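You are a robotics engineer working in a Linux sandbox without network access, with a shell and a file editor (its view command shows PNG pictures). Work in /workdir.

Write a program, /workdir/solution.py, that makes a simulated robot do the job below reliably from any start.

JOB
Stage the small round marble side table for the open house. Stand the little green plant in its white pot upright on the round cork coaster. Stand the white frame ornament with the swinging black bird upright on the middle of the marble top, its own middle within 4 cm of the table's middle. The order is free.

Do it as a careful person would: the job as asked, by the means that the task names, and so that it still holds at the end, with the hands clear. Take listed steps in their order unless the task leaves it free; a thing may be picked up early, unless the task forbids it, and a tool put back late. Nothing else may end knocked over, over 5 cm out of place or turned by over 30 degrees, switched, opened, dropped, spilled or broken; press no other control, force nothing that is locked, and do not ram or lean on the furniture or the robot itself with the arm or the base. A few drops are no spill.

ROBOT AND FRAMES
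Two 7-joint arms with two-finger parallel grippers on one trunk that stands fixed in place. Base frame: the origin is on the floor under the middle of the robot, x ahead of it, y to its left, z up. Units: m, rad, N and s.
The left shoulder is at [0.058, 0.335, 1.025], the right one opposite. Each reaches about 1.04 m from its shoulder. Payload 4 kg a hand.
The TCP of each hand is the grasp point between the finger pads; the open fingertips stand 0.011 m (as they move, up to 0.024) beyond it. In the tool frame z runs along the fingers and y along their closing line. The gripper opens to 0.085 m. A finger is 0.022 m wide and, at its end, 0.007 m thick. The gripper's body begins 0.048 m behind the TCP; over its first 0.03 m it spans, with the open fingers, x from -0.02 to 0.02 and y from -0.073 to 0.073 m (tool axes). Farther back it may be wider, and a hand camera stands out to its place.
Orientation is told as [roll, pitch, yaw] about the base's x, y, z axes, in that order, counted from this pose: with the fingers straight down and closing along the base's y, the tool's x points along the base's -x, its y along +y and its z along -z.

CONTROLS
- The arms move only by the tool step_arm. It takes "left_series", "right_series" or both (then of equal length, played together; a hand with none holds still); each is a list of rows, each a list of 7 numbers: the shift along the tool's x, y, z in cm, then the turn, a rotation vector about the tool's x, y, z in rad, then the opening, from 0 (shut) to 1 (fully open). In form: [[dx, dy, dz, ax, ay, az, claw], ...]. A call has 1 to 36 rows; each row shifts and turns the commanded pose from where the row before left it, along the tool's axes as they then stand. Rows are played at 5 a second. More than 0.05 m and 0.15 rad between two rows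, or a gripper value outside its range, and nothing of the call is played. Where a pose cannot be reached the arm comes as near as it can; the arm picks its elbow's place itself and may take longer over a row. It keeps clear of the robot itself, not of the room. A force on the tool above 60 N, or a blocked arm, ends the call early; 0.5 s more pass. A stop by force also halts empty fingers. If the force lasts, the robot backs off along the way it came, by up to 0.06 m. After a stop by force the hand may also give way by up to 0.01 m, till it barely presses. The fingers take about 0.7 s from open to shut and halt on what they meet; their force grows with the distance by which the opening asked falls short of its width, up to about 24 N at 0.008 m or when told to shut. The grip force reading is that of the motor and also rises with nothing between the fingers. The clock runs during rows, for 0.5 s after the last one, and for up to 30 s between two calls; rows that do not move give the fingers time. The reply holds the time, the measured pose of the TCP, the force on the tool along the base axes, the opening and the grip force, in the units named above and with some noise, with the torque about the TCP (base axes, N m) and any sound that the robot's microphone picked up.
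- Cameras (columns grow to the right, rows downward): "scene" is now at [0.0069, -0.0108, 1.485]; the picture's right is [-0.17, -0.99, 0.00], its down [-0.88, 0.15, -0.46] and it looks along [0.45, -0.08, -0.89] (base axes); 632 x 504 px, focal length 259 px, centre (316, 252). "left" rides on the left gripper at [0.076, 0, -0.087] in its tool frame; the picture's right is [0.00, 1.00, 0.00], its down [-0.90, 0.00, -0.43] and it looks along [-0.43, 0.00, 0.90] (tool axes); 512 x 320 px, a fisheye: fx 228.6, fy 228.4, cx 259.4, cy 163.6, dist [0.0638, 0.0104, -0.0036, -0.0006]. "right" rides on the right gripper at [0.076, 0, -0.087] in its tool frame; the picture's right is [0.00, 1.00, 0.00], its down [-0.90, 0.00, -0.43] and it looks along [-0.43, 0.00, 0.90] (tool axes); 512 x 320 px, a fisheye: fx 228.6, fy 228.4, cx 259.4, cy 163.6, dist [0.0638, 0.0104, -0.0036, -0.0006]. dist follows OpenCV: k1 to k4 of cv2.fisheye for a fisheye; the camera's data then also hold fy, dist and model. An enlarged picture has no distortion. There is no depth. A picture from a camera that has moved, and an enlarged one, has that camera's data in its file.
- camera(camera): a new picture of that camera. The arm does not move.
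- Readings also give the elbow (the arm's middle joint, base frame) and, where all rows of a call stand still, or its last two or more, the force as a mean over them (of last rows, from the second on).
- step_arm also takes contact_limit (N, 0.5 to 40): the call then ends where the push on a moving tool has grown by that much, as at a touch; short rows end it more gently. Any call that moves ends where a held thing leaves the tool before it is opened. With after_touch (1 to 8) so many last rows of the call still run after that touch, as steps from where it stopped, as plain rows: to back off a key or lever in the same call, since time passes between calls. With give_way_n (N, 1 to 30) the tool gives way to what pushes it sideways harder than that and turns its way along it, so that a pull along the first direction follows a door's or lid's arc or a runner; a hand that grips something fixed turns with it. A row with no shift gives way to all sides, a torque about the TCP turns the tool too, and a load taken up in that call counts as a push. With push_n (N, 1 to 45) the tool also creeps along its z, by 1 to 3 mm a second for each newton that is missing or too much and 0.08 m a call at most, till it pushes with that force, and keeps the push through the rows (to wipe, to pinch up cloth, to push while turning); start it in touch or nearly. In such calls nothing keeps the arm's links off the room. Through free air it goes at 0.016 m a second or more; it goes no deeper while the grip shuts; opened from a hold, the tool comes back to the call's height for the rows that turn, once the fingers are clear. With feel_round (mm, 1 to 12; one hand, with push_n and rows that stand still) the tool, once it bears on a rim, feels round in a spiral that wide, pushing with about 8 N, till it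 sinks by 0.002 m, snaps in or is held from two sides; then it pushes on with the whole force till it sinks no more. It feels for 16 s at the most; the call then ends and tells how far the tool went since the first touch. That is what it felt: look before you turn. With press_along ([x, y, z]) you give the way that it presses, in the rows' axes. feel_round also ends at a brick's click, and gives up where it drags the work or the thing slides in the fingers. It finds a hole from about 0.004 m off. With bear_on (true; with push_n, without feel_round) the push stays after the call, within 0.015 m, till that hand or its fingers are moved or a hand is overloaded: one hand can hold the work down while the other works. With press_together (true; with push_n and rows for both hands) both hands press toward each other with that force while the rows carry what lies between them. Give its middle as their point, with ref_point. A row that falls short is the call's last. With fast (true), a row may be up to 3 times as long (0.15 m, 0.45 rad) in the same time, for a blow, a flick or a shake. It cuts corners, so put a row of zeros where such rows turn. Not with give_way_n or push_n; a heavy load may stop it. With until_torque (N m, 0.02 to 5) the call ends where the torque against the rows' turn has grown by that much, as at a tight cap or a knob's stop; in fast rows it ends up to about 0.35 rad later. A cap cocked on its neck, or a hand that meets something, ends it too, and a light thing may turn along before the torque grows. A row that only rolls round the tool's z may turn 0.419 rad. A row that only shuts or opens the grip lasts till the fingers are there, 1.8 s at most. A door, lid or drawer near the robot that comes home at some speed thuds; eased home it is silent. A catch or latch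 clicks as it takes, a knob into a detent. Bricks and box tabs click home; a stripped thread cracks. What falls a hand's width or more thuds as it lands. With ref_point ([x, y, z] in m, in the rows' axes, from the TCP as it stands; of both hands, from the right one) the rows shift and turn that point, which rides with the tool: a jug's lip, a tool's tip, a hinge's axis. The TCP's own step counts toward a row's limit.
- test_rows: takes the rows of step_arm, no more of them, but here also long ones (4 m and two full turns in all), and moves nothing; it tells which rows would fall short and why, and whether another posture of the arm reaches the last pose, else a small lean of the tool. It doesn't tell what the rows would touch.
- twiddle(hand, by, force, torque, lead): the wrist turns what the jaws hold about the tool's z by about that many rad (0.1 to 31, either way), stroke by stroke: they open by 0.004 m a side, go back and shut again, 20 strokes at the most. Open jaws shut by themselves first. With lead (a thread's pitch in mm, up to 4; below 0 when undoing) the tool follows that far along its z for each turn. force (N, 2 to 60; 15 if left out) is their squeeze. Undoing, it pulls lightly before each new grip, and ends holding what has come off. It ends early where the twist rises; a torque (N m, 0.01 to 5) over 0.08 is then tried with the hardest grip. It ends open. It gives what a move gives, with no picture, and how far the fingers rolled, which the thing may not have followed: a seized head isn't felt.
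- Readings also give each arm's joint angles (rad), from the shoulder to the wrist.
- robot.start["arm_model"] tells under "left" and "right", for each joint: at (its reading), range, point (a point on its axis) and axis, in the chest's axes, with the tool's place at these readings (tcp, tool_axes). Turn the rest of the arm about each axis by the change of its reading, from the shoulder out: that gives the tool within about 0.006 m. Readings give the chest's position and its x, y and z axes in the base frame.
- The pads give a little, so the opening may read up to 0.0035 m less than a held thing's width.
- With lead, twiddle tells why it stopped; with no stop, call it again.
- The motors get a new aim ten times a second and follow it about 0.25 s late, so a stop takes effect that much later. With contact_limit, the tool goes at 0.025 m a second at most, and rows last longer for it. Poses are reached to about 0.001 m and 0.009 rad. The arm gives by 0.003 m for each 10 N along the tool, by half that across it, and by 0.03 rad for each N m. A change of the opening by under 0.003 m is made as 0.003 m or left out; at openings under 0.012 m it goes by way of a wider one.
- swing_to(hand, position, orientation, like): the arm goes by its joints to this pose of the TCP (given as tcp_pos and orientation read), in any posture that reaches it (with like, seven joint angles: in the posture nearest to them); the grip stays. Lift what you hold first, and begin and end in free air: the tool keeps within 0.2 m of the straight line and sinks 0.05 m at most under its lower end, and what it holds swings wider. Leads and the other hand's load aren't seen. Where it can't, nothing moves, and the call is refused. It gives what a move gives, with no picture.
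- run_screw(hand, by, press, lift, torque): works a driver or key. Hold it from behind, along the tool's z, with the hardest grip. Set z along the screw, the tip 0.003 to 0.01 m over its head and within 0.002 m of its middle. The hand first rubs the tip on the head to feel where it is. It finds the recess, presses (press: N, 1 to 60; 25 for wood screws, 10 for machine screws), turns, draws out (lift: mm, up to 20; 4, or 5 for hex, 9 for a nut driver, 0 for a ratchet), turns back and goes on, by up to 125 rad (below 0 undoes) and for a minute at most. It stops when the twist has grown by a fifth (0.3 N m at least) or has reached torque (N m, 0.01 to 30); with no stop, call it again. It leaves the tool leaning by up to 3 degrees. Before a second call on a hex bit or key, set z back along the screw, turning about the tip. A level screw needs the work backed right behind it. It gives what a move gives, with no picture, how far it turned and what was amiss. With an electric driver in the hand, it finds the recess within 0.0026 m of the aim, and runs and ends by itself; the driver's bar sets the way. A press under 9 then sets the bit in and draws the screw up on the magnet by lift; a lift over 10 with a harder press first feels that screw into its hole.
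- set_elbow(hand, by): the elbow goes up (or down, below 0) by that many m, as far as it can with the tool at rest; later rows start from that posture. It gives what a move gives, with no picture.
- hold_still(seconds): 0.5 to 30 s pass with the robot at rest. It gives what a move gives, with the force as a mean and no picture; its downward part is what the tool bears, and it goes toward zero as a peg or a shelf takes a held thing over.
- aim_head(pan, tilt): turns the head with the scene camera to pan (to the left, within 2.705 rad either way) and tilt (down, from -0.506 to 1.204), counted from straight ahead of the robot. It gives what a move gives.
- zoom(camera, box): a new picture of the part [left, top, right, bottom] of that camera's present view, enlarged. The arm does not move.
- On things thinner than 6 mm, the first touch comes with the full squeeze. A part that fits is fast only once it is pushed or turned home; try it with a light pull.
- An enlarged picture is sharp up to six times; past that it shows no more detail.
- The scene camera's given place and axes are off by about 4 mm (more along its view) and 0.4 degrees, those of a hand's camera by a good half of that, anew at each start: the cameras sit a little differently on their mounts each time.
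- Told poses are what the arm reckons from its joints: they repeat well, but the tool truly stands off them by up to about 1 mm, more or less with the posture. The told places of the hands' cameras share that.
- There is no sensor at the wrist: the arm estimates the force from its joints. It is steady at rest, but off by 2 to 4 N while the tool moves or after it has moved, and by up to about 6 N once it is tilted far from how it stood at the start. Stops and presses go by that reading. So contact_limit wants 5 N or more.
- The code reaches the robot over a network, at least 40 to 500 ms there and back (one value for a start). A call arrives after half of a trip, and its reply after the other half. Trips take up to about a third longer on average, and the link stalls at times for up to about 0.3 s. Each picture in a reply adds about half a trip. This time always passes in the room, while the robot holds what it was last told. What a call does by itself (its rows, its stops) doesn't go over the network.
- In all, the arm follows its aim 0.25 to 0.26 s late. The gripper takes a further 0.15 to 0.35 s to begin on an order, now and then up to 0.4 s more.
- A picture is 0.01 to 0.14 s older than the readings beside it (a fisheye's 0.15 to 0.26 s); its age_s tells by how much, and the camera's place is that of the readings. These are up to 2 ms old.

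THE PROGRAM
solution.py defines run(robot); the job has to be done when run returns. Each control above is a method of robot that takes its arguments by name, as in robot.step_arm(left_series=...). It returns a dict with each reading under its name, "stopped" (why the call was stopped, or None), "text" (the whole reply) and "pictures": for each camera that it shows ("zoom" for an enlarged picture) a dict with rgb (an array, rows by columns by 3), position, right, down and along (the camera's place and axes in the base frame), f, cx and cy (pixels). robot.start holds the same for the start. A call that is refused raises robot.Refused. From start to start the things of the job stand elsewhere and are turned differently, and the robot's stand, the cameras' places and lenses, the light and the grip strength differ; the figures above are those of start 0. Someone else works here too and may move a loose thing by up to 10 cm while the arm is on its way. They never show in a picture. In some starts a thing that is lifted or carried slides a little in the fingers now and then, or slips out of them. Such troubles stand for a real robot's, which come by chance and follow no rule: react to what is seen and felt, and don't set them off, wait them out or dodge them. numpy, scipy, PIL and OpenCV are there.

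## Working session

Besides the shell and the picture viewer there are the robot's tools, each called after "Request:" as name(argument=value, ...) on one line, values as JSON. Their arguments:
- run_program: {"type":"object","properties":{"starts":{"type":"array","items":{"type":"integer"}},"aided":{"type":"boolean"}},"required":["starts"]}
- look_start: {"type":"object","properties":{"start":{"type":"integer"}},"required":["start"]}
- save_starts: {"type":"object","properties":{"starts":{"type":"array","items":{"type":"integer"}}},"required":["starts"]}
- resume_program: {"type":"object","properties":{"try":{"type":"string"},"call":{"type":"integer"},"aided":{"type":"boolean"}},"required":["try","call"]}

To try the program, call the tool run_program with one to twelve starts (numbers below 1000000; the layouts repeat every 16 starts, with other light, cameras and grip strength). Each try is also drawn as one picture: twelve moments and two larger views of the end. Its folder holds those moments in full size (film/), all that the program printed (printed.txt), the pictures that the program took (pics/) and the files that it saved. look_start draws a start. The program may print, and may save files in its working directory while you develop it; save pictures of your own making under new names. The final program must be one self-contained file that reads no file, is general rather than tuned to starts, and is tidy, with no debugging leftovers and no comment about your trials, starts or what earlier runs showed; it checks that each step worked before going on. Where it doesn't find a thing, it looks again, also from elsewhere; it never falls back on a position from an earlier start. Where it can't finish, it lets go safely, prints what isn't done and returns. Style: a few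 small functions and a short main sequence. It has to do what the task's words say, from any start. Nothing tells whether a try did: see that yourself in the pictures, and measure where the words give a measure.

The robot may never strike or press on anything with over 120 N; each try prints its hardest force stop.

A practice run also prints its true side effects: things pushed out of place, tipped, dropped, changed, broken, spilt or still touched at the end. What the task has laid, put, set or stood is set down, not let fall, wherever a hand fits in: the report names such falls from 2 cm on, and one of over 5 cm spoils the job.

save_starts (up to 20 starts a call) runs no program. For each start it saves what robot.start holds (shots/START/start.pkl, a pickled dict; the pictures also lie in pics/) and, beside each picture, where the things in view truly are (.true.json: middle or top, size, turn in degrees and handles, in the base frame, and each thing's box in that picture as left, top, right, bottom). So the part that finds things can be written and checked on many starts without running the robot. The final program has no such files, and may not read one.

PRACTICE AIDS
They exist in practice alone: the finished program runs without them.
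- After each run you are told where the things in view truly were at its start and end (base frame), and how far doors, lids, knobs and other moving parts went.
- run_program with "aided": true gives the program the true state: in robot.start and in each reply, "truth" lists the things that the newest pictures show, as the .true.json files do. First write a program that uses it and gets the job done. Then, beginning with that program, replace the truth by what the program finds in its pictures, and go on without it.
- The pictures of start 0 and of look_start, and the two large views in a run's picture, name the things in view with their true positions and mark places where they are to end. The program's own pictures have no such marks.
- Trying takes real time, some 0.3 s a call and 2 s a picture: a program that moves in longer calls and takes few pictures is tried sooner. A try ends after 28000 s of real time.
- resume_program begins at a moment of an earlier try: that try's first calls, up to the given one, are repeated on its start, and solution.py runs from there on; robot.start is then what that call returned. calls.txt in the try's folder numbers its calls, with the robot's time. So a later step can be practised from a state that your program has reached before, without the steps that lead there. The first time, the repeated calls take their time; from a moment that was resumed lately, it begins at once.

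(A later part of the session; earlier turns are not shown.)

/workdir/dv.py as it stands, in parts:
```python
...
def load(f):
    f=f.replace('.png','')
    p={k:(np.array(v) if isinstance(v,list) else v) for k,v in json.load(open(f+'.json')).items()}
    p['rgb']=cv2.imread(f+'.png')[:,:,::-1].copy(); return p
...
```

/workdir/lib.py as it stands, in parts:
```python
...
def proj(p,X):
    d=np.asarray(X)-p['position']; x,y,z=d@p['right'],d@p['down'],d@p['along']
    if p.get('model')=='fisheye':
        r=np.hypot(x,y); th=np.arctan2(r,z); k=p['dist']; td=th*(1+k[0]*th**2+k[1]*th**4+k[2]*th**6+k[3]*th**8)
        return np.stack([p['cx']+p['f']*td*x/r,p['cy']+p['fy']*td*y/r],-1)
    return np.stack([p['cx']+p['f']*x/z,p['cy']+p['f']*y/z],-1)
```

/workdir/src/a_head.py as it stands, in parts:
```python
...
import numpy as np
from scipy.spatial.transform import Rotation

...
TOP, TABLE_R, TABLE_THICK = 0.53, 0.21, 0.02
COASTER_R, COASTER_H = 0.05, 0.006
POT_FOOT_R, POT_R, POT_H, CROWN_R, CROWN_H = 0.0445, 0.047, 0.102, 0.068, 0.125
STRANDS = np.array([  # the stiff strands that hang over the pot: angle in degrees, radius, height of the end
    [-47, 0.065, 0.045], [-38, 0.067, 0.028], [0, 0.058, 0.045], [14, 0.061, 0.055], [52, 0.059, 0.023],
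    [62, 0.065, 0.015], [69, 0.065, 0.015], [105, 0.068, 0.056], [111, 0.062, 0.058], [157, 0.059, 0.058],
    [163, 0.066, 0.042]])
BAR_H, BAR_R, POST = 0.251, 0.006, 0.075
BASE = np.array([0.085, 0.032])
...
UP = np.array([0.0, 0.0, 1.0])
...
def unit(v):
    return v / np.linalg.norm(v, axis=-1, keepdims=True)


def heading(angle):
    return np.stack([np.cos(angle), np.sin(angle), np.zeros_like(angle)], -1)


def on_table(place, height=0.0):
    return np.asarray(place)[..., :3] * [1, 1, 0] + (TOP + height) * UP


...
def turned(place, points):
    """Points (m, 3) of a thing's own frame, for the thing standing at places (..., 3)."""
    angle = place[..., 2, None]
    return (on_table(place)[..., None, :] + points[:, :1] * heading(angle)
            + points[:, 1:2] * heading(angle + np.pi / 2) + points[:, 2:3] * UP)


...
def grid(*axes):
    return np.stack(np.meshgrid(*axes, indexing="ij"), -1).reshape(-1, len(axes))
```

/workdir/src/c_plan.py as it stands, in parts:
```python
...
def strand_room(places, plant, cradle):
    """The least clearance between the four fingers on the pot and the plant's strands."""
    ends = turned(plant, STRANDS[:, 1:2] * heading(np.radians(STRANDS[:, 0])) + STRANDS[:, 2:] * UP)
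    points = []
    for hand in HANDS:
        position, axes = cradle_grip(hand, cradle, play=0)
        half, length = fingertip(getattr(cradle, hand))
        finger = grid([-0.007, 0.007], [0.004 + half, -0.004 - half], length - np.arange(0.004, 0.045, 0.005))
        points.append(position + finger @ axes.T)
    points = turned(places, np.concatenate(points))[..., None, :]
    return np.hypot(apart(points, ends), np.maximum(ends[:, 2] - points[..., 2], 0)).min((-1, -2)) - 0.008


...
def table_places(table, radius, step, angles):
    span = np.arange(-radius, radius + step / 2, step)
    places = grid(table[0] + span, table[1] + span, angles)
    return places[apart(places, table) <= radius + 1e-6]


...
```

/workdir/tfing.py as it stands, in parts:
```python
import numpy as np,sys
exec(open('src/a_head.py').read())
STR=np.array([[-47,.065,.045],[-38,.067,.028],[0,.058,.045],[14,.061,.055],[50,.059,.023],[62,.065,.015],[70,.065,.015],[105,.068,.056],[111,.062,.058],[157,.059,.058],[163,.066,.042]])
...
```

View /workdir/m.png

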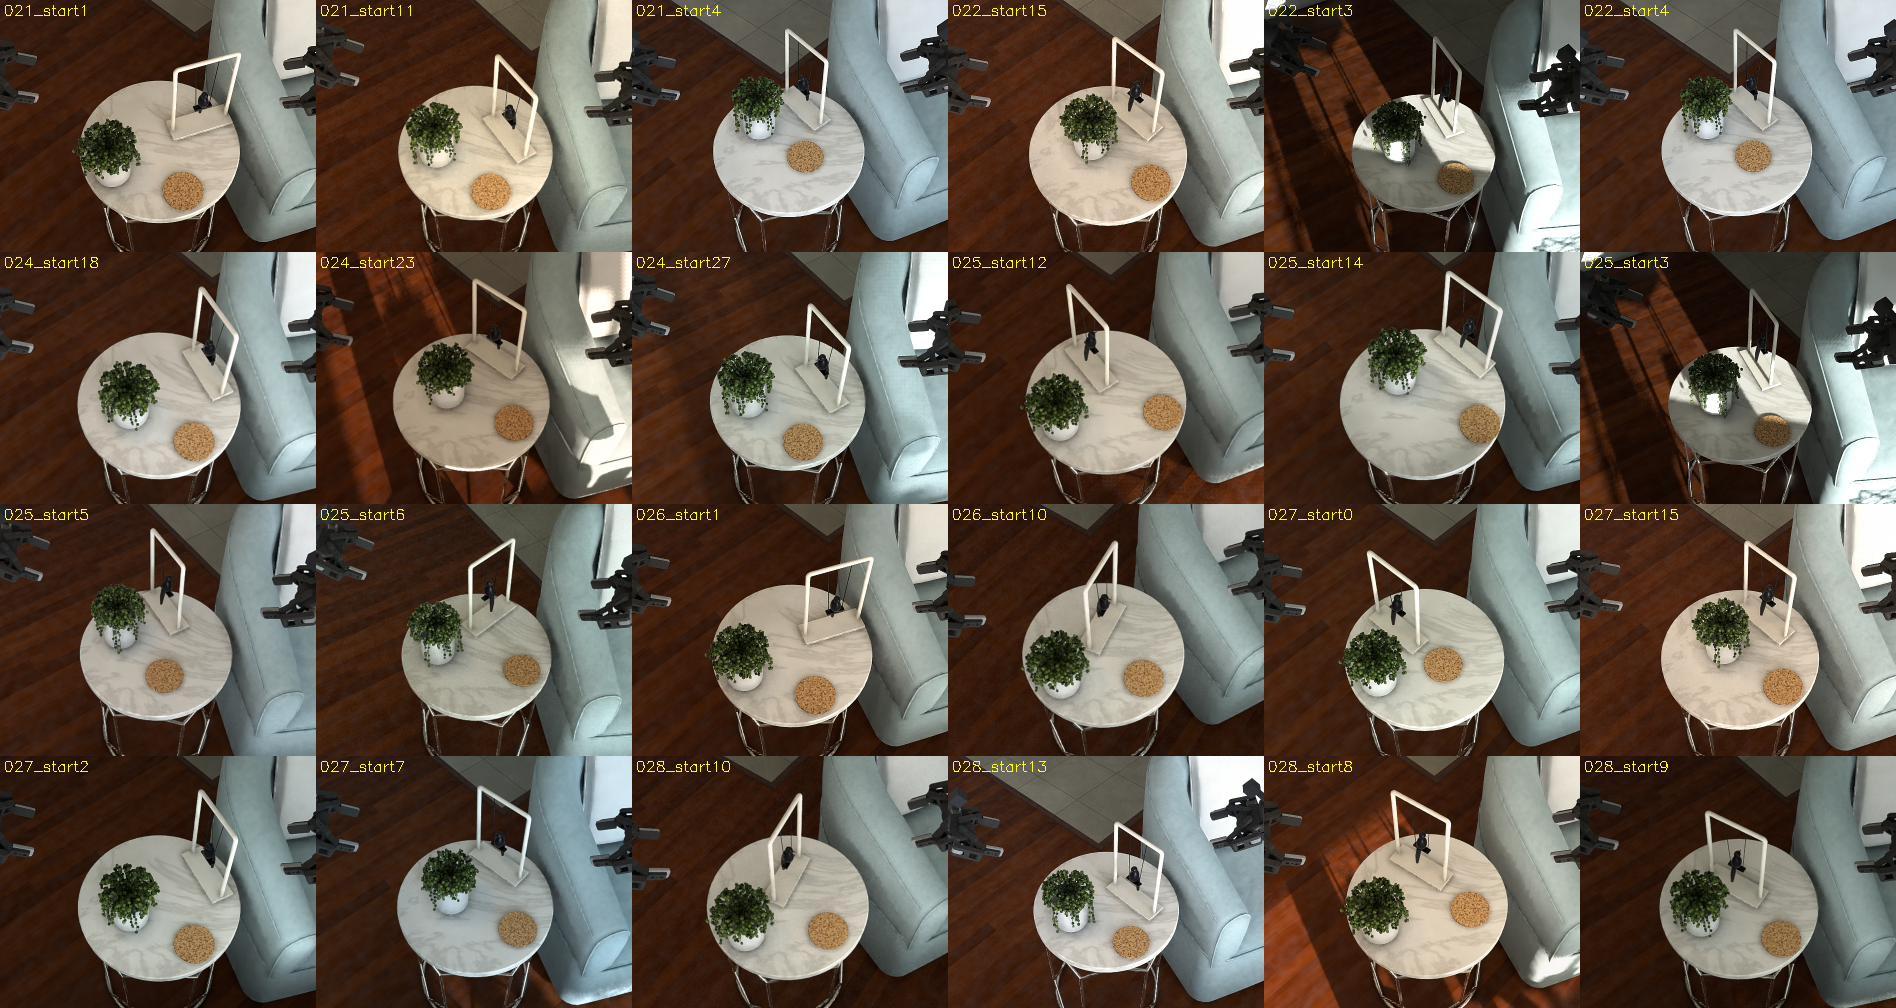

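```bash
cd /workdir; cat > ds.py <<'EOF'
import pickle,glob,numpy as np,cv2
from lib import proj
def logs(pat='runs/0[2-9]*/log.pkl',skip=('022_start4','026_start10','024_start18')):
    for f in sorted(glob.glob(pat)):
        if any(s in f for s in skip): continue
        yield f[5:-8],pickle.load(open(f,'rb'))
def samp(im,uv):
    h,w=im.shape[:2]; u=np.clip(uv[...,0].round().astype(int),0,w-1); v=np.clip(uv[...,1].round().astype(int),0,h-1); return im[v,u]
def disc(c,r0,r1,z,n=400,seed=0):
    g=np.random.default_rng(seed); a=g.uniform(0,6.283,n); r=np.sqrt(g.uniform(r0**2,r1**2,n))
    return np.c_[c[0]+r*np.cos(a),c[1]+r*np.sin(a),np.full(n,z)]
EOF
cat > st1.py <<'EOF'
from ds import *
np.set_printoptions(precision=2,suppress=True,linewidth=200)
for n,L in logs():
    e=L[0]; t=e['truth']; out=n[4:].ljust(8)
    for k in ('scene','left'):
        v=e['views'][k]; lg=np.log(cv2.GaussianBlur(v['rgb'].astype(np.float32),(0,0),1.)+6)
        m=np.median(samp(lg,proj(v,disc(t['table'],0,.2,.53))),0)
        def st(P):
            x=samp(lg,proj(v,P))-m; x=np.c_[x[:,1],x[:,0]-x[:,1],x[:,1]-x[:,2]]; return ' '.join('%5.2f'%q for q in np.median(x,0))
        out+=f" |{k[0]} m{np.exp(m).round()} co {st(disc(t['coaster'],0,.04,.536))} pl {st(disc(t['plant'],0,.05,.645))} fl {st(disc(t['table']+[.1,.3,0],0,.05,.53))}"
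    print(out)
EOF
python st1.py
```

```text
start1   |s m[188. 175. 156.] co -0.33  0.24  0.34 pl -1.35 -0.19  0.50 fl -1.63  0.57  0.50 |l m[193. 181. 161.] co -0.29  0.22  0.33 pl -1.40 -0.15  0.44 fl -1.37  0.01 -0.02
start11  |s m[209. 191. 163.] co -0.23  0.21  0.34 pl -1.21 -0.20  0.52 fl -1.56  0.57  0.51 |l m[189. 196. 192.] co -0.18  0.19  0.31 pl -1.26 -0.17  0.41 fl -1.49  0.39  0.22
start4   |s m[188. 188. 182.] co -0.36  0.24  0.34 pl -1.22 -0.19  0.47 fl -1.56  0.57  0.44 |l m[213. 214. 198.] co -0.29  0.22  0.32 pl -1.30 -0.16  0.41 fl -1.52  0.56  0.42
start15  |s m[201. 184. 163.] co -0.32  0.23  0.34 pl -1.21 -0.18  0.44 fl -1.44  0.55  0.45 |l m[181. 171. 152.] co -0.30  0.23  0.34 pl -1.18 -0.16  0.42 fl -1.46  0.53  0.39
start3   |s m[121. 120. 108.] co -0.52  0.24  0.33 pl -1.36 -0.17  0.38 fl -0.98  0.60  0.44 |l m[179. 176. 160.] co -0.44  0.23  0.33 pl -1.35 -0.10  0.32 fl -1.46  0.22  0.10
start23  |s m[159. 142. 118.] co -0.32  0.25  0.32 pl -1.22 -0.18  0.52 fl -1.61  0.61  0.55 |l m[168. 156. 136.] co -0.29  0.23  0.33 pl -1.23 -0.16  0.45 fl -1.34  0.46  0.30
start27  |s m[177. 178. 164.] co -0.34  0.24  0.33 pl -1.11 -0.20  0.46 fl -1.55  0.55  0.45 |l m[202. 200. 187.] co -0.30  0.21  0.33 pl -1.31 -0.18  0.41 fl -1.24 -0.02 -0.04
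start12  |s m[187. 177. 160.] co -0.28  0.23  0.35 pl -1.32 -0.19  0.57 fl -1.71  0.58  0.48 |l m[187. 174. 156.] co -0.19  0.19  0.33 pl -1.37 -0.18  0.48 fl -1.59  0.52  0.38
start14  |s m[183. 182. 168.] co -0.37  0.23  0.35 pl -1.29 -0.19  0.50 fl -1.58  0.57  0.44 |l m[191. 188. 171.] co -0.25  0.22  0.34 pl -1.17 -0.16  0.39 fl -1.44  0.51  0.34
start3   |s m[120. 120. 108.] co -0.51  0.25  0.33 pl -1.32 -0.16  0.34 fl -0.99  0.60  0.43 |l m[179. 176. 159.] co -0.44  0.24  0.33 pl -1.37 -0.09  0.29 fl -1.46  0.34  0.16
start5   |s m[174. 169. 158.] co -0.38  0.25  0.34 pl -1.15 -0.20  0.47 fl -1.53  0.56  0.42 |l m[179. 176. 163.] co -0.31  0.23  0.33 pl -1.30 -0.18  0.42 fl -1.26 -0.00 -0.03
start6   |s m[159. 158. 142.] co -0.36  0.25  0.33 pl -1.11 -0.21  0.42 fl -1.47  0.52  0.36 |l m[176. 168. 149.] co -0.28  0.23  0.33 pl -1.14 -0.16  0.41 fl -1.31  0.03 -0.02
start1   |s m[188. 175. 156.] co -0.33  0.24  0.34 pl -1.34 -0.19  0.49 fl -1.63  0.57  0.50 |l m[193. 181. 162.] co -0.28  0.22  0.34 pl -1.34 -0.16  0.46 fl -1.36  0.00 -0.02
start0   |s m[192. 189. 173.] co -0.33  0.24  0.34 pl -1.29 -0.20  0.54 fl -1.53  0.56  0.45 |l m[188. 187. 170.] co -0.23  0.20  0.32 pl -1.21 -0.19  0.49 fl -1.38 -0.00 -0.03
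start15  |s m[202. 184. 162.] co -0.32  0.22  0.33 pl -1.21 -0.18  0.44 fl -1.45  0.55  0.44 |l m[179. 170. 151.] co -0.30  0.23  0.34 pl -1.20 -0.15  0.41 fl -1.46  0.54  0.40
start2   |s m[171. 172. 162.] co -0.30  0.23  0.34 pl -1.34 -0.22  0.59 fl -1.77  0.61  0.56 |l m[211. 209. 192.] co -0.31  0.15  0.34 pl -1.45 -0.17  0.48 fl -1.58  0.55  0.41
start7   |s m[157. 162. 158.] co -0.32  0.23  0.32 pl -1.22 -0.21  0.50 fl -1.51  0.55  0.43 |l m[157. 158. 155.] co -0.27  0.22  0.31 pl -1.24 -0.17  0.38 fl -1.38  0.08  0.01
start10  |s m[182. 177. 162.] co -0.28  0.23  0.34 pl -1.24 -0.19  0.53 fl -1.65  0.58  0.49 |l m[185. 179. 163.] co -0.16  0.18  0.31 pl -1.32 -0.21  0.53 fl -1.57  0.49  0.34
start13  |s m[188. 184. 176.] co -0.30  0.23  0.33 pl -1.19 -0.20  0.46 fl -1.45  0.56  0.44 |l m[233. 233. 226.] co -0.27  0.22  0.32 pl -1.25 -0.16  0.43 fl -1.44  0.55  0.42
start8   |s m[204. 188. 165.] co -0.27  0.22  0.34 pl -1.33 -0.19  0.57 fl -1.60  0.56  0.44 |l m[240. 218. 188.] co -0.24  0.21  0.32 pl -1.30 -0.14  0.45 fl -1.43  0.52  0.37
start9   |s m[151. 147. 134.] co -0.23  0.22  0.34 pl -1.23 -0.22  0.59 fl -1.68  0.59  0.54 |l m[175. 170. 156.] co -0.16  0.19  0.31 pl -1.28 -0.20  0.45 fl -1.38  0.06  0.01
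```

```bash
cd /workdir; cat > st2.py <<'EOF'
from ds import *
for n,L in logs(skip=()):
    out=[]
    for a,b,i in zip(L,L[1:],range(99)):
        for k in ('plant','coaster','ornament'):
            d=np.linalg.norm((a['truth'][k]-b['truth'][k])[:2])
            if d>.008 and b['tag'] in('look',) and not n.startswith(('021','022','024','026')): out.append((i+1,k,round(d*1e3),round(np.degrees(b['truth'][k][2]-a['truth'][k][2]))))
    print(n,out)
EOF
python st2.py; grep -h "^truly, at the start" -r runs/0*/printed.txt | head -1; ls runs/028_start8; cat start0/pics/000_scene.true.json 2>/dev/null | head -c 1500; cat shots/0/pics/000_scene.true.json | tr -d ' \n' | head -c 2500
```

```text
021_start1 []
021_start11 []
021_start4 []
022_start15 []
022_start3 []
022_start4 []
024_start18 []
024_start23 []
024_start27 []
025_start12 []
025_start14 []
025_start3 [(9, 'plant', 68, -2)]
025_start5 [(3, 'plant', 56, -12)]
025_start6 []
026_start1 []
026_start10 []
027_start0 []
027_start15 []
027_start2 []
027_start7 []
028_start10 []
028_start13 []
028_start8 []
028_start9 []
calls.txt
detail.txt
film
film.png
log.pkl
pics
printed.txt
solution.py
{"time_s":0.0,"things":[{"name":"pottedsucculent","centre":[0.486,0.114,0.605],"size":[0.136,0.134,0.15],"yaw":-45.0,"tilt":0,"foot_top_z":[0.53,0.68],"box":[241,231,285,273]},{"name":"coaster","top":[0.527,-0.054,0.536],"size":[0.08,0.08],"yaw":35.0},{"name":"swingornament","centre":[0.637,0.064,0.659],"size":[0.17,0.064,0.257],"yaw":46.0,"tilt":0,"foot_top_z":[0.53,0.787],"box":[248,182,295,245]},{"name":"marblesidetable","top":[0.569,-0.007,0.53],"size":[0.29,0.29],"yaw":-45.0},{"name":"birdswing","centre":[0.638,0.064,0.634],"moves":"turns","axis":[0.7,0.72,0.0],"pivot":[0.637,0.064,0.78],"now":-1.9,"shut_open":[-70.0,70.0],"box":[260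,191,279,228]},{"name":"coaster","centre":[0.527,-0.054,0.533],"size":[0.1,0.1,0.006],"yaw":35.0,"tilt":0,"foot_top_z":[0.53,0.536],"box":[294,237,318,258]},{"name":"marblesidetable","centre":[0.569,-0.007,0.265],"size":[0.42,0.42,0.53],"yaw":-45.0,"tilt":0,"foot_top_z":[0.0,0.53],"box":[244,202,343,317]}]}
```

```bash
cd /workdir; cat > carve2.py <<'EOF'
from ds import *
A=np.radians(np.arange(-180,180,1.5)); R=np.arange(.047,.0741,.0015); Z=np.arange(.004,.1,.0015)
a,r,z=np.meshgrid(A,R,Z,indexing='ij'); P=np.stack([r*np.cos(a),r*np.sin(a),z],-1).reshape(-1,3).astype(np.float32)
def green(v,t):
    lg=np.log(cv2.GaussianBlur(v['rgb'].astype(np.float32),(0,0),.8)+6)
    return lg
views=[]
for n,L in logs(skip=('022_start4','025_start3','022_start3')):
    wb={}
    for k in ('left','right'):
        v=L[0]['views'][k]; wb[k]=np.median(samp(np.log(v['rgb']+6.),proj(v,disc(L[0]['truth']['table'],0,.2,.53))),0)
    for e in L:
        t=e['truth']
        if e['tag'] not in('look','standoff','survey') or e['held']: continue
        if n.startswith(('021','022','024')) and max(e['claw'].values())<.01: continue
        for k in ('left','right'):
            v=e['views'][k]; d=v['position']-[*t['plant'][:2],.58]
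            if np.linalg.norm(d)>.24 or d[2]>1.3*np.hypot(*d[:2]): continue
            lg=np.log(cv2.GaussianBlur(v['rgb'].astype(np.float32),(0,0),.8)+6)-wb[k]
            g=np.clip(np.minimum((lg[...,1]-lg[...,0])/.08,(lg[...,1]-lg[...,2])/.2),0,1)
            h=.006*(np.linalg.norm((t['plant']-t['coaster'])[:2])<.03)
            az=np.degrees(np.arctan2(d[1],d[0])-t['plant'][2])
            views.append((n,k,{q:v[q] for q in v if q!='rgb'},g.astype(np.float32),np.r_[t['plant'],h],(az+180)%360-180,np.linalg.norm(d)))
print(len(views)); print(np.histogram([v[5] for v in views],bins=np.arange(-180,181,30))[0])
pickle.dump(views,open('closeviews.pkl','wb'))
EOF
python carve2.py
cat > carve3.py <<'EOF'
from ds import *
from scipy.optimize import minimize
from scipy import ndimage as ni
views=pickle.load(open('closeviews.pkl','rb'))
A=np.radians(np.arange(-180,180,1.5)); R=np.arange(.047,.0741,.0015); Z=np.arange(.004,.1,.0015)
a,r,z=np.meshgrid(A,R,Z,indexing='ij'); P=np.stack([r*np.cos(a),r*np.sin(a),z],-1).reshape(-1,3); aa=np.degrees(a.ravel())
def world(P,pl):
    c,s=np.cos(pl[2]),np.sin(pl[2]); return np.c_[pl[0]+c*P[:,0]-s*P[:,1],pl[1]+s*P[:,0]+c*P[:,1],.53+pl[3]+P[:,2]]
def val(v,g,X):
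    uv=proj(v,X); ok=(uv[:,0]>0)&(uv[:,0]<511)&(uv[:,1]>0)&(uv[:,1]<319)
    return ni.map_coordinates(g,[uv[:,1],uv[:,0]],order=1),ok
hist=np.histogram([v[5] for v in views],bins=np.arange(-180,181,20))[0]
off=[np.zeros(4) for _ in views]
for it in range(3):
    S=np.zeros(len(P)); W=S.copy()
    for (n,k,v,g,pl,az,d),o in zip(views,off):
        m=np.abs((aa-az+180)%360-180)<80; x,ok=val(v,g,world(P[m],pl+o)); w=ok/hist[int((az+180)//20)]**.7
        S[m]+=x*w; W[m]+=w
    M=S/np.maximum(W,1e-6)
    if it==2: break
    pos=np.where((M>.72)&(P[:,2]<.075))[0]; rng=np.random.default_rng(0); pos=rng.choice(pos,min(2500,len(pos)),replace=False)
    for i,(n,k,v,g,pl,az,d) in enumerate(views):
        p=pos[np.abs((aa[pos]-az+180)%360-180)<75]; gb=cv2.GaussianBlur(g,(0,0),2)-cv2.GaussianBlur(g,(0,0),12)
        sc=np.array([1e-3,1e-3,.017,1e-3])
        f=lambda q:-val(v,gb,world(P[p],pl+q*sc))[0].mean()+.002*(q**2).sum()
        off[i]=minimize(f,np.zeros(4),method='Nelder-Mead',options=dict(initial_simplex=np.vstack([np.zeros(4),2*np.eye(4)]),xatol=.1,fatol=1e-3)).x*sc
    print(it,len(pos),np.mean(off,0)/sc,np.std(off,0)/sc)
M=M.reshape(a.shape); np.save('M.npy',M)
u=M.max(1).T[::-1]; im=cv2.resize((np.clip(u,0,1)**2*255).astype(np.uint8),None,fx=7,fy=7,interpolation=cv2.INTER_LINEAR)
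rr=M[:,:,Z<.06].max(2).T[::-1]; im2=cv2.resize((np.clip(rr,0,1)**3*255).astype(np.uint8),None,fx=7,fy=7,interpolation=cv2.INTER_LINEAR)
im=np.vstack([im,im2])
for d in range(-180,180,30): cv2.putText(im,str(d),(int((d+180)/1.5*7),440),0,.5,255,1)
cv2.imwrite('m.png',im)
EOF
time python carve3.py
```

```text
139
[15 14 17  9  8  3 11 16 10 14 12 10]
0 604 [-0.07626116  0.31380123  0.13913033  0.2558147 ] [1.37910534 1.12135648 0.76203306 1.35917377]
1 1406 [-0.052948    0.37526146  0.19258575  0.1357473 ] [1.39975206 1.17965537 0.74697469 1.31876489]
real	0m11.038s
user	0m9.736s
sys	0m1.380s
```

View /workdir/m.png

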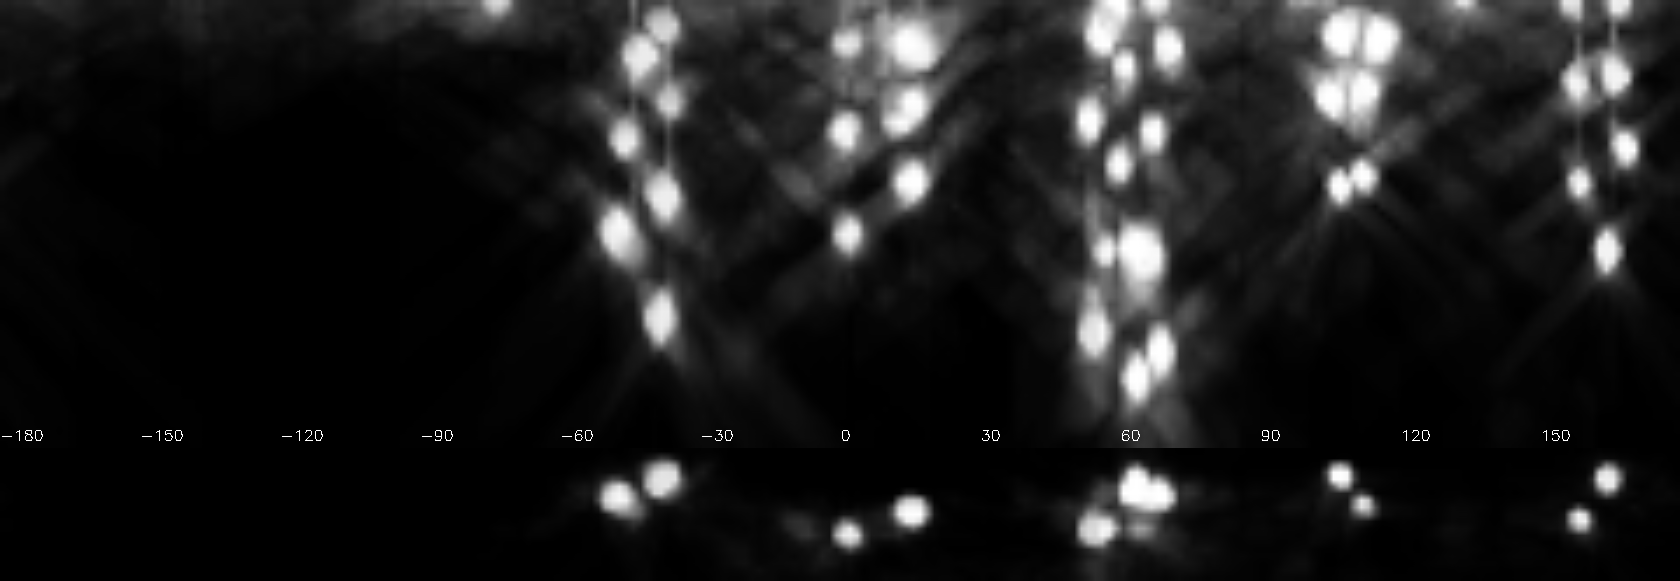

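```bash
cd /workdir; cat > beads.py <<'EOF'
import numpy as np
from scipy import ndimage as ni
M=np.load('M.npy'); A=np.arange(-180,180,1.5); R=np.arange(.047,.0741,.0015); Z=np.arange(.004,.1,.0015)
G=ni.gaussian_filter(np.clip(M-.6,0,1),1.0,mode='nearest')
mx=(G==ni.maximum_filter(G,size=(3,3,5)))&(G>.12)
out=[]
for i,j,k in zip(*np.where(mx)):
    sl=np.s_[max(i-2,0):i+3,max(j-2,0):j+3,max(k-2,0):k+3]; w=G[sl]**3; a,r,z=np.meshgrid(A[sl[0]],R[sl[1]],Z[sl[2]],indexing='ij')
    out.append([(a*w).sum()/w.sum(),1e3*(r*w).sum()/w.sum(),1e3*(z*w).sum()/w.sum(),100*G[i,j,k]])
for o in sorted(out): print(np.round(o).astype(int).tolist(),end=', ')
EOF
python beads.py
```

```text
[-74, 53, 98, 19], [-48, 64, 49, 30], [-47, 64, 69, 25], [-43, 68, 87, 31], [-39, 67, 31, 29], [-39, 64, 93, 21], [-38, 68, 57, 30], [-37, 65, 78, 19], [0, 61, 71, 26], [1, 58, 90, 21], [1, 56, 49, 23], [12, 56, 74, 24], [15, 61, 60, 32], [15, 61, 76, 30], [15, 58, 89, 34], [53, 62, 73, 28], [54, 57, 28, 29], [56, 59, 92, 32], [56, 58, 46, 22], [58, 61, 97, 35], [59, 62, 64, 24], [60, 65, 85, 24], [63, 67, 18, 32], [63, 65, 46, 35], [66, 63, 70, 26], [67, 59, 98, 26], [68, 65, 24, 32], [70, 61, 89, 30], [105, 64, 78, 33], [107, 69, 59, 25], [107, 65, 91, 35], [111, 65, 79, 30], [111, 63, 62, 24], [115, 64, 91, 35], [133, 56, 98, 16], [156, 65, 98, 20], [157, 65, 82, 23], [158, 59, 60, 20], [164, 68, 46, 27], [165, 63, 83, 28], [166, 61, 98, 24], [168, 66, 68, 24], 
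```

```bash
cd /workdir/src; python - <<'EOF'
s=open('a_head.py').read()
a=s.index('STRANDS = '); b=s.index('BAR_H, BAR_R')
s=s[:a]+'''BEADS = np.array([  # on the stiff strands that hang over the pot: angle in degrees, radius and height in mm
    [-48, 64, 49], [-47, 64, 69], [-43, 68, 87], [-39, 67, 31], [-38, 68, 57], [-37, 65, 78], [0, 61, 71],
    [1, 56, 49], [1, 58, 90], [14, 59, 75], [15, 61, 60], [15, 58, 89], [53, 62, 73], [54, 57, 28], [56, 58, 46],
    [59, 62, 64], [60, 65, 85], [63, 67, 18], [63, 65, 46], [66, 63, 70], [68, 65, 24], [70, 61, 89],
    [105, 64, 78], [107, 69, 59], [111, 63, 62], [111, 65, 79], [157, 65, 82], [158, 59, 60], [164, 68, 46],
    [165, 63, 83], [168, 66, 68]]) * [np.pi / 180, 0.001, 0.001]
'''+s[b:]
s=s.replace('from scipy.spatial','from scipy.ndimage import map_coordinates\nfrom scipy.spatial')
s+='''def round_axis(points):
    """Points given by angle, radius and height, as x, y and z."""
    return points[:, 1:2] * heading(points[:, 0]) + points[:, 2:] * UP


'''
open('a_head.py','w').write(s)
s=open('c_plan.py').read()
s=s.replace("ends = turned(plant, STRANDS[:, 1:2] * heading(np.radians(STRANDS[:, 0])) + STRANDS[:, 2:] * UP)","ends = turned(plant, round_axis(BEADS[BEADS[:, 2] < 0.065] - [0, 0, 0.003]))")
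open('c_plan.py','w').write(s)
EOF
cat > b_see.py <<'EOF'
# ---------------------------------------------------------------- seeing

class View:
    """A picture and its camera; once the table is known, also maps of what has the colour of leaves or cork."""

    def __init__(self, picture):
        self.picture, self.eye = picture, np.array(picture["position"], float)
        self.axes = np.array([picture[axis] for axis in ("right", "down", "along")])
        self.colour = np.log(cv2.GaussianBlur(picture["rgb"].astype(np.float32), (0, 0), 0.7) + 6)
        self.light = self.colour[..., 2]

    def pixels(self, points):
        x, y, z = np.moveaxis((points - self.eye) @ self.axes.T, -1, 0)
        lens = self.picture
        if lens.get("model") == "fisheye":
            angle = np.arctan2(np.hypot(x, y), z)
            scale = angle * np.polyval([*lens["dist"][::-1], 1], angle ** 2) / np.hypot(x, y)
        else:
            scale = 1 / np.maximum(z, 0.001)
        return lens["cx"] + lens["f"] * scale * x, lens["cy"] + lens.get("fy", lens["f"]) * scale * y

    def at(self, image, points):
        """An image's values at these points of the room; not a number outside the picture."""
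        return map_coordinates(image, self.pixels(points)[::-1], order=1, cval=np.nan)

    def marble(self, table):
        points = on_table(table_places(table, 0.18, 0.01, [0]))
        return np.nanmedian([self.at(self.colour[..., i], points) for i in range(3)], axis=1)

    def balance(self, white):
        red, green, blue = np.moveaxis(self.colour - white, -1, 0)
        self.leaf = np.clip(np.minimum((green - red) / 0.08, (green - blue) / 0.2), 0, 1)
        self.cork = np.exp(-((red - green - 0.22) / 0.14) ** 2 - ((green - blue - 0.33) / 0.16) ** 2)


def evidence(contrasts):
    return np.nan_to_num(np.clip(contrasts, -0.5, 1)).mean(-1)


def outline_fit(view, image, places, radius, low, high):
    """How well an upright cylinder at these places stands out in an image."""
    outward = heading(np.linspace(0, 2 * np.pi, 36, endpoint=False))
    rim = on_table(places)[:, None] + radius * outward
    rim += UP * np.where(((view.eye - rim) * outward).sum(-1, keepdims=True) > 0, low, high)
    side = unit(np.cross(np.cross(UP, outward), view.eye - rim))
    return np.mean([evidence(view.at(image, rim - width * side) - view.at(image, rim + width * side))
                    for width in (0.003, 0.009)], axis=0)


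def table_fit(view, places):
    return outline_fit(view, view.light, places, TABLE_R, -TABLE_THICK, 0)


def coaster_fit(view, places):
    return outline_fit(view, view.cork, places, COASTER_R, 0, COASTER_H)


def crown_fit(view, places):
    return outline_fit(view, view.leaf, places, *CROWN)


def best_fit(fit, views, places, steps):
    """The best of these places, improved in ever smaller steps, and its summed fit in the views."""
    for scale in (1, 1, 0.5, 0.25, 0):
        fits = sum(fit(view, places) for view in views)
        best = places[fits.argmax()]
        places = best + scale * grid(*[np.unique([-step, 0, step]) for step in steps])
    return best, fits.max()

EOF
cd ..; cat > tsee.py <<'EOF'
import sys
exec(''.join(open('src/'+f).read() for f in ('a_head.py','b_see.py','c_plan.py')))
from ds import logs
np.set_printoptions(precision=2,suppress=True,linewidth=200)
CROWN=(.06,.10,.13)
EOF
cat > t1.py <<'EOF'
exec(open('tsee.py').read())
import time
for n,L in logs():
    e=L[0]; t=e['truth']; V={k:View(p) for k,p in e['views'].items()}; out=n[4:].ljust(8)
    for k,v in V.items():
        tb,s=best_fit(table_fit,[v],table_places(t['table'],.03,.006,[0]),(.004,.004,0)); v.balance(v.marble(tb))
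        d=tb-t['table']
        if k=='scene': v.eye-=d; d0=d
        c,sc=best_fit(coaster_fit,[v],table_places(t['table'],.18,.008,[0]),(.004,.004,0))
        p,sp=best_fit(crown_fit,[v],table_places(t['table'],.18,.008,[0]),(.004,.004,0))
        f=lambda x:'%3.0f %3.0f'%tuple(x[:2]*1e3)
        out+=f" |T{f(d)} {s:.2f} C{f(c-t['coaster'])} {sc:.2f} P{f(p-t['plant'])} {sp:.2f}"
    print(out)
EOF
time python t1.py
```

```text
start1   |T -1  -3 0.82 C  0   2 0.89 P 11   0 0.59 |T  5  -0 0.63 C  4   4 0.54 P -2 -11 0.56 |T -5   2 0.76 C -5   3 0.76 P -8  19 0.75
start11  |T -3  -0 0.89 C  1  -2 0.86 P 11  -2 0.60 |T  3  -2 0.63 C  7   2 0.42 P  6 -14 0.57 |T  2   2 0.77 C  3  -2 0.71 P  7  14 0.63
start4   |T  0   8 0.76 C  2  -3 0.88 P 17  -8 0.57 |T  2  -1 0.56 C  2  -3 0.77 P 13 -18 0.53 |T -3   5 0.68 C -2   6 0.78 P  2  21 0.68
start15  |T-13  -2 0.85 C  2   0 0.86 P 13  -3 0.60 |T -1   1 0.61 C  1  -2 0.73 P -3 -11 0.61 |T -5   4 0.72 C -4   4 0.89 P -4  24 0.63
start3   |T -1  -3 0.82 C  1   0 0.84 P 12   4 0.62 |T  4   1 0.64 C  8   7 0.44 P -2  -5 0.50 |T  1   0 0.70 C  0   0 0.78 P  1  16 0.49
start23  |T  3   8 0.89 C  2   0 0.86 P  9  -1 0.51 |T  0   4 0.64 C  5   6 0.56 P  2 -10 0.58 |T -1   2 0.76 C -1   1 0.85 P  5  17 0.59
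start27  |T  2  12 0.89 C  0  -3 0.89 P 11  -2 0.61 |T  1  -4 0.67 C  2  -4 0.58 P  4 -18 0.55 |T -2   5 0.71 C -2   2 0.85 P -6  18 0.60
start12  |T  1   5 0.89 C  2  -1 0.89 P  7  -2 0.58 |T  2  -3 0.52 C  4  -5 0.63 P -4 -10 0.56 |T  1   2 0.81 C -1   1 0.89 P -4  20 0.68
start14  |T-10  -1 0.85 C  3   0 0.90 P 11  -3 0.54 |T  4   2 0.54 C  3  -2 0.68 P  8 -13 0.58 |T -2   2 0.75 C  0   1 0.87 P  5  19 0.63
start3   |T -1  -3 0.82 C  1   0 0.81 P 12   2 0.61 |T  4   1 0.64 C  7   8 0.43 P -2  -5 0.47 |T  1   0 0.69 C  1   0 0.79 P -0  18 0.53
start5   |T  0   6 0.71 C  3   0 0.88 P 18   6 0.61 |T  0  -1 0.60 C  0  -3 0.74 P  4 -15 0.50 |T -6  -6 0.70 C -3  -3 0.75 P  5   8 0.64
start6   |T -2  -4 0.80 C  5  -1 0.86 P 16   3 0.68 |T  5  -1 0.56 C  5  -7 0.65 P -3 -10 0.51 |T  0  -1 0.73 C -1   0 0.80 P -1  20 0.68
start1   |T -1   1 0.81 C  0  -2 0.89 P 11  -3 0.60 |T  5  -0 0.63 C  4   4 0.55 P -2 -11 0.58 |T -5   2 0.75 C -6   3 0.75 P -8  19 0.74
start0   |T-12  -3 0.88 C  1  -2 0.85 P  8   0 0.59 |T -4   5 0.56 C -7   5 0.50 P -9  -9 0.60 |T -4   4 0.75 C -2   3 0.81 P -6  22 0.70
start15  |T-13  -2 0.85 C  2   0 0.86 P 13  -3 0.61 |T -1   1 0.60 C  1  -1 0.71 P -3 -11 0.58 |T -4   4 0.73 C -4   4 0.89 P -5  24 0.63
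start2   |T -3  -1 0.92 C  0   0 0.91 P 11   2 0.52 |T  2  -1 0.70 C  4   1 0.44 P  4 -17 0.55 |T  3   3 0.71 C  2   3 0.77 P  3  17 0.67
start7   |T -3   1 0.85 C  2  -1 0.89 P 10   4 0.61 |T  6  -2 0.61 C  8   0 0.54 P  4 -15 0.59 |T -4   3 0.71 C  0   4 0.74 P  1  14 0.68
start10  |T  0   9 0.91 C  3   0 0.91 P  9   1 0.53 |T  1   1 0.65 C  2   5 0.49 P -7  -8 0.54 |T  1   2 0.80 C  0   1 0.88 P -5  22 0.66
start13  |T-13   3 0.83 C  2   0 0.87 P 14   0 0.68 |T  3   2 0.66 C  5   4 0.53 P  2  -5 0.52 |T  2   2 0.76 C  0   2 0.77 P -0  25 0.64
start8   |T  2 -10 0.87 C  1   0 0.88 P  8   3 0.57 |T  4   3 0.52 C  4  -5 0.65 P -4 -10 0.53 |T -6   2 0.77 C -3   1 0.83 P -5  16 0.74
start9   |T -7   2 0.89 C  4  -3 0.89 P 10  -6 0.49 |T  2  -2 0.64 C  0   1 0.38 P  2 -14 0.57 |T -7  -1 0.77 C -2  -1 0.80 P -2  16 0.66
real	0m3.905s
user	0m3.652s
sys	0m0.364s
```

```bash
cd /workdir; cat >> tsee.py <<'EOF'
def load(pat='runs/0[2-9]*/log.pkl',**k):
    """yields name, list of (entry, views) with balanced, aligned views"""
    for n,L in logs(pat,**k):
        V={k:View(p) for k,p in L[0]['views'].items()}; t=L[0]['truth']
        near=table_places(t['table'],.03,.006,[0])
        tb,_=best_fit(table_fit,[V['left'],V['right']],near,(.004,.004,0)); ts,_=best_fit(table_fit,[V['scene']],near,(.004,.004,0))
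        white={k:v.marble(tb) for k,v in V.items()}
        def mk(e,tb=tb,ts=ts,white=white):
            V={k:View(p) for k,p in e['views'].items()}; V['scene'].eye+=tb-ts
            for k,v in V.items(): v.balance(white[k])
            return V
        yield n,L,mk,tb
EOF
cat > t2.py <<'EOF'
exec(open('tsee.py').read())
from scipy.optimize import minimize
D=[]
for n,L,mk,tb in load():
    print(n,((tb-L[0]['truth']['table'])[:2]*1e3).round(),end='; ')
    for e in L[:2]: D+= [(v,e['truth']['plant']) for v in mk(e).values()]
def f(q): return -np.mean([outline_fit(v,v.leaf,p[None],*q/1e3)[0] for v,p in D])
r=minimize(f,[60,110,135],method='Nelder-Mead'); print(r.x,r.fun,f(np.array([60,100,130])))
def f(q): return -np.mean([outline_fit(v,v.leaf,(p+q[3]*1e-3*heading(p[2])+q[4]*1e-3*heading(p[2]+np.pi/2))[None],*q[:3]/1e3)[0] for v,p in D])
r=minimize(f,[*r.x,1,1],method='Nelder-Mead'); print(r.x,r.fun)
EOF
python t2.py
```

```text
021_start1 [-2. -0.]; 021_start11 [ 2. -1.]; 021_start4 [-2.  3.]; 022_start15 [-5.  4.]; 022_start3 [2. 0.]; 024_start23 [-1.  2.]; 024_start27 [ 0. -2.]; 025_start12 [ 1. -0.]; 025_start14 [1. 1.]; 025_start3 [ 3. -1.]; 025_start5 [-3. -4.]; 025_start6 [ 0. -2.]; 026_start1 [-2. -0.]; 027_start0 [-3.  4.]; 027_start15 [-4.  4.]; 027_start2 [1. 2.]; 027_start7 [-2.  2.]; 028_start10 [1. 2.]; 028_start13 [2. 2.]; 028_start8 [-1. -0.]; 028_start9 [ 0. -2.]; [ 65.37 122.97 136.67] -0.6229108572006226 -0.36006826
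[ 65.38 122.82 136.44  -1.52  -0.9 ] -0.6328707933425903
```

```bash
cd /workdir; sed -i 's/^CROWN=.*/CROWN=(.065,.123,.137)/' tsee.py; python - <<'EOF'
s=open('src/b_see.py').read()
a=s.index('def best_fit')
s=s[:a]+'''def ridge(view, image, points, way, width):
    """By how much an image is higher at points than to either side of a line through them."""
    side = width * unit(np.cross(way, view.eye - points))
    return view.at(image, points) - np.array([view.at(image, points + side), view.at(image, points - side)])


def strand_fit(view, places):
    beads = turned(places, round_axis(BEADS))
    outward = heading(places[:, 2:] + BEADS[:, 0])
    in_sight = (unit((view.eye - beads) * [1, 1, 0]) * outward).sum(-1) > -0.2
    spots = [ridge(view, view.leaf, beads, way, 0.008) for way in (UP, np.cross(UP, outward))]
    return 4 * evidence(np.mean(spots, axis=(0, 1)) * in_sight)


def ornament_fit(view, places):
    posts = turned(places, grid([-POST, POST], [0], np.linspace(0.03, BAR_H - 0.02, 7)))
    bar = turned(places, grid(np.linspace(-0.06, 0.06, 7), [0], [BAR_H]))
    bird = turned(places, grid([0], [0], [0.1, 0.11, 0.12]))
    rods = [ridge(view, view.light, points, way, 0.012).min(0) / 0.3
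            for points, way in ((posts, UP), (bar, heading(places[:, 2:])))]
    return 0.8 * evidence(np.concatenate(rods, axis=1)) + 0.2 * evidence(-ridge(view, view.light, bird, UP, 0.03).max(0))


'''+s[a:]
open('src/b_see.py','w').write(s)
EOF
cat > t3.py <<'EOF'
exec(open('tsee.py').read())
import time
f=lambda x,m=360:'%3.0f %3.0f %3.0f'%(*(x[:2]*1e3),(np.degrees(x[2])+m/2)%m-m/2)
for n,L,mk,tb in load():
  for e in (L[0],L[-1]):
    t=e['truth']; V=list(mk(e).values()); t0=time.time()
    p,sp=best_fit(crown_fit,V,table_places(tb,.18,.008,[0]),(.004,.004,0))
    cand=grid(p[0]+np.array([-.003,0,.003]),p[1]+np.array([-.003,0,.003]),np.radians(np.arange(0,360,3)))
    q,sq=best_fit(strand_fit,V,cand,(.002,.002,.03))
    S=sum(strand_fit(v,cand) for v in V); far=np.abs((cand[:,2]-t['plant'][2]+np.pi)%(2*np.pi)-np.pi)>.3
    t1=time.time()
    cand=table_places(tb,.17,.008,np.radians(np.arange(0,180,6)))
    o,so=best_fit(ornament_fit,V,cand,(.004,.004,.05)); t2=time.time()
    print(n[4:].ljust(8),f"P{f(p-t['plant'])[:7]} {sp:.2f} S{f(q-t['plant'])} {sq:.2f} fp{S[far].max():.2f} {np.array([strand_fit(v,q[None])[0] for v in V])} O{f(o-t['ornament'],180)} {so:.2f} {np.array([ornament_fit(v,o[None])[0] for v in V])} t{t1-t0:.1f} {t2-t1:.1f}")
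EOF
python t3.py
```

```text
start1   P -5   1 1.88 S -1  -0  -3 1.58 fp0.95 [0.7  0.66 0.22] O -6   3  -2 2.11 [0.99 0.39 0.73] t0.2 1.1
start1   P -0   1 1.80 S  1   5 -113 0.78 fp0.66 [0.67 0.04 0.06] O -4   1  -1 2.24 [0.97 0.57 0.7 ] t0.2 1.1
start11  P  2  -3 2.00 S  3  -3  -1 3.51 fp1.55 [1.92 1.21 0.38] O -1  -2  -1 2.27 [0.89 0.64 0.74] t0.2 1.2
start11  P  3  -8 1.83 S  5  -2   0 2.28 fp0.80 [ 1.92  0.36 -0.  ] O  0  -2  -1 1.82 [0.91 0.4  0.51] t0.2 1.2
start4   P -1  -2 1.86 S  2  -1  -0 3.81 fp1.41 [2.11 1.69 0.01] O -4   1  -1 1.78 [0.63 0.47 0.68] t0.2 1.1
start4   P1288 32 0.01 S1284 329 -167 0.07 fp0.06 [ 0.    0.07 -0.  ] O -3   1  -1 1.78 [0.63 0.57 0.58] t0.2 1.1
start15  P -3   1 2.04 S -3   3  -0 3.23 fp1.12 [1.72 0.45 1.07] O -4   1  -2 2.16 [0.75 0.62 0.79] t0.2 1.1
start15  P -4  -0 1.63 S -7   3  -0 1.14 fp0.85 [0.2  0.02 0.92] O -2   2  -1 1.39 [ 0.96  0.52 -0.09] t0.2 1.1
start3   P  1  -2 1.61 S -0  -1  -1 3.92 fp1.43 [2.68 0.47 0.78] O -1  -4   1 1.47 [0.66 0.37 0.44] t0.2 1.0
start3   P  4   1 1.50 S  5  -2  -3 2.90 fp1.47 [2.36 0.03 0.5 ] O -3  -3   1 1.65 [0.65 0.28 0.73] t0.2 1.0
start23  P -2   3 2.04 S  0   2  -1 2.08 fp0.97 [0.55 1.03 0.49] O  1   1  -1 1.83 [0.65 0.51 0.67] t0.2 1.0
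start23  P -2   4 1.06 S  1   3   0 3.47 fp1.50 [0.87 2.1  0.5 ] O  1   0   0 0.92 [0.61 0.19 0.12] t0.2 0.9
start27  P -1  -5 1.90 S  1  -5  -1 3.90 fp1.30 [1.89 1.99 0.01] O -5  -3   0 1.99 [0.81 0.52 0.66] t0.2 1.0
start27  P  0  -5 0.99 S -0  -3   0 3.98 fp1.76 [1.77 2.14 0.06] O  8  -7   0 0.65 [0.59 0.04 0.03] t0.2 0.8
start12  P -0  -3 1.98 S  1  -2  -0 2.51 fp1.44 [0.92 1.21 0.38] O -3  -1  -0 2.45 [0.92 0.66 0.87] t0.2 1.0
start12  P -1   1 1.73 S  2  -1  -3 1.52 fp0.80 [0.57 0.41 0.53] O -3  -2   1 1.90 [0.75 0.48 0.67] t0.2 1.0
start14  P  1  -0 1.96 S  2   1  -0 3.27 fp1.23 [1.48 1.44 0.36] O -1   1  -0 2.05 [0.71 0.74 0.6 ] t0.2 0.9
start14  P  2  -3 1.63 S  6   2   2 1.85 fp0.91 [ 1.75 -0.01  0.12] O -2   0   1 1.91 [0.68 0.49 0.74] t0.2 1.0
start3   P  2   3 1.58 S  1  -2  -0 4.01 fp1.49 [2.7  0.67 0.64] O  1  -5   0 1.40 [0.62 0.33 0.45] t0.2 1.0
start3   P  5   2 1.53 S  7   0   2 2.40 fp0.86 [2.27 0.12 0.  ] O -2  -7  -1 1.69 [0.59 0.32 0.79] t0.2 1.0
start5   P  1  -3 2.01 S -2  -3   0 4.19 fp1.25 [2.13 1.41 0.65] O -6  -2   0 1.94 [0.6  0.86 0.48] t0.2 1.0
start5   P -2  -3 1.89 S  0  -4   0 2.51 fp1.06 [2.08 0.32 0.11] O -6  -3   1 2.34 [0.88 0.62 0.83] t0.2 0.9
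start6   P  1  -1 2.05 S  3  -4  -1 3.08 fp1.15 [2.24 0.74 0.1 ] O -5  -2  -1 2.12 [0.76 0.61 0.75] t0.2 1.0
start6   P  4  -1 1.73 S  5  -3   1 2.39 fp1.33 [ 2.06  0.42 -0.08] O -2  -2   0 2.07 [0.81 0.5  0.76] t0.2 1.0
start1   P -4  -2 1.85 S -0  -2  -2 1.85 fp1.19 [0.88 0.86 0.11] O -5   0  -2 2.05 [0.98 0.38 0.7 ] t0.2 0.9
start1   P  3  -3 0.78 S  1  -1   3 2.46 fp1.00 [1.25 1.03 0.17] O  3  -5  -3 0.89 [0.86 0.03 0.  ] t0.3 1.0
start0   P -3   2 2.07 S -3   0   0 2.77 fp1.34 [0.95 1.36 0.47] O -7   1  -1 2.60 [0.89 0.78 0.93] t0.2 1.0
start0   P -4   4 1.76 S -1   4  -1 1.40 fp0.94 [0.5  0.14 0.76] O -6  -1   0 1.93 [0.66 0.61 0.67] t0.2 1.0
start15  P -3   2 2.08 S -3   3   0 3.13 fp1.36 [1.75 0.35 1.04] O -4   1  -2 2.14 [0.74 0.61 0.78] t0.2 1.1
start15  P -0   3 1.67 S -1   2  -3 2.24 fp0.82 [1.65 0.01 0.58] O -4   3   0 2.18 [0.86 0.67 0.65] t0.2 1.1
start2   P  2   1 2.00 S  2   0   0 3.18 fp1.14 [1.08 1.41 0.69] O -3   3  -0 2.52 [0.89 0.8  0.83] t0.2 1.1
start2   P  1  -3 1.62 S  3   4   2 2.29 fp0.89 [1.68 0.15 0.47] O -3   0  -0 1.92 [0.81 0.42 0.68] t0.2 1.1
start7   P -3  -0 2.04 S -1  -2  -4 1.15 fp0.82 [ 0.5   0.74 -0.09] O -2   0  -1 2.11 [0.69 0.74 0.68] t0.2 1.1
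start7   P -0  -0 1.65 S -3   4   2 1.34 fp0.76 [0.21 0.13 0.99] O -1   1   0 1.77 [0.82 0.47 0.47] t0.2 1.1
start10  P -0   1 1.97 S  0   2   0 3.17 fp1.39 [0.99 1.38 0.79] O -3   0   1 2.11 [0.91 0.25 0.94] t0.2 1.0
start10  P -2   5 1.66 S  2   2  -3 1.54 fp0.89 [0.44 0.18 0.92] O -4   1   1 1.95 [0.91 0.34 0.71] t0.2 1.1
start13  P  2   2 2.11 S  1   2  -0 3.78 fp1.09 [2.   0.41 1.36] O -2   2  -1 2.29 [0.97 0.51 0.81] t0.2 1.1
start13  P  2   4 1.74 S  6   1  -1 2.03 fp1.16 [ 2.19 -0.04 -0.11] O -1   4  -1 1.89 [0.89 0.48 0.52] t0.2 1.0
start8   P -5   0 1.98 S -0  -0  -2 2.56 fp1.38 [0.98 0.9  0.68] O -3   0  -1 2.23 [0.94 0.71 0.58] t0.2 1.0
start8   P -2   3 1.60 S -1   1  -2 1.45 fp0.88 [ 0.85 -0.03  0.62] O -4  -2   1 1.58 [0.77 0.23 0.58] t0.2 1.0
start9   P -0  -2 1.98 S  3  -3   0 2.95 fp1.37 [1.44 1.46 0.05] O -3  -3  -0 2.38 [0.95 0.69 0.74] t0.2 0.9
start9   P  1  -6 1.66 S  3  -6  -1 1.78 fp0.83 [1.21 0.55 0.02] O -3  -3   0 2.22 [0.89 0.7  0.63] t0.2 1.1
```

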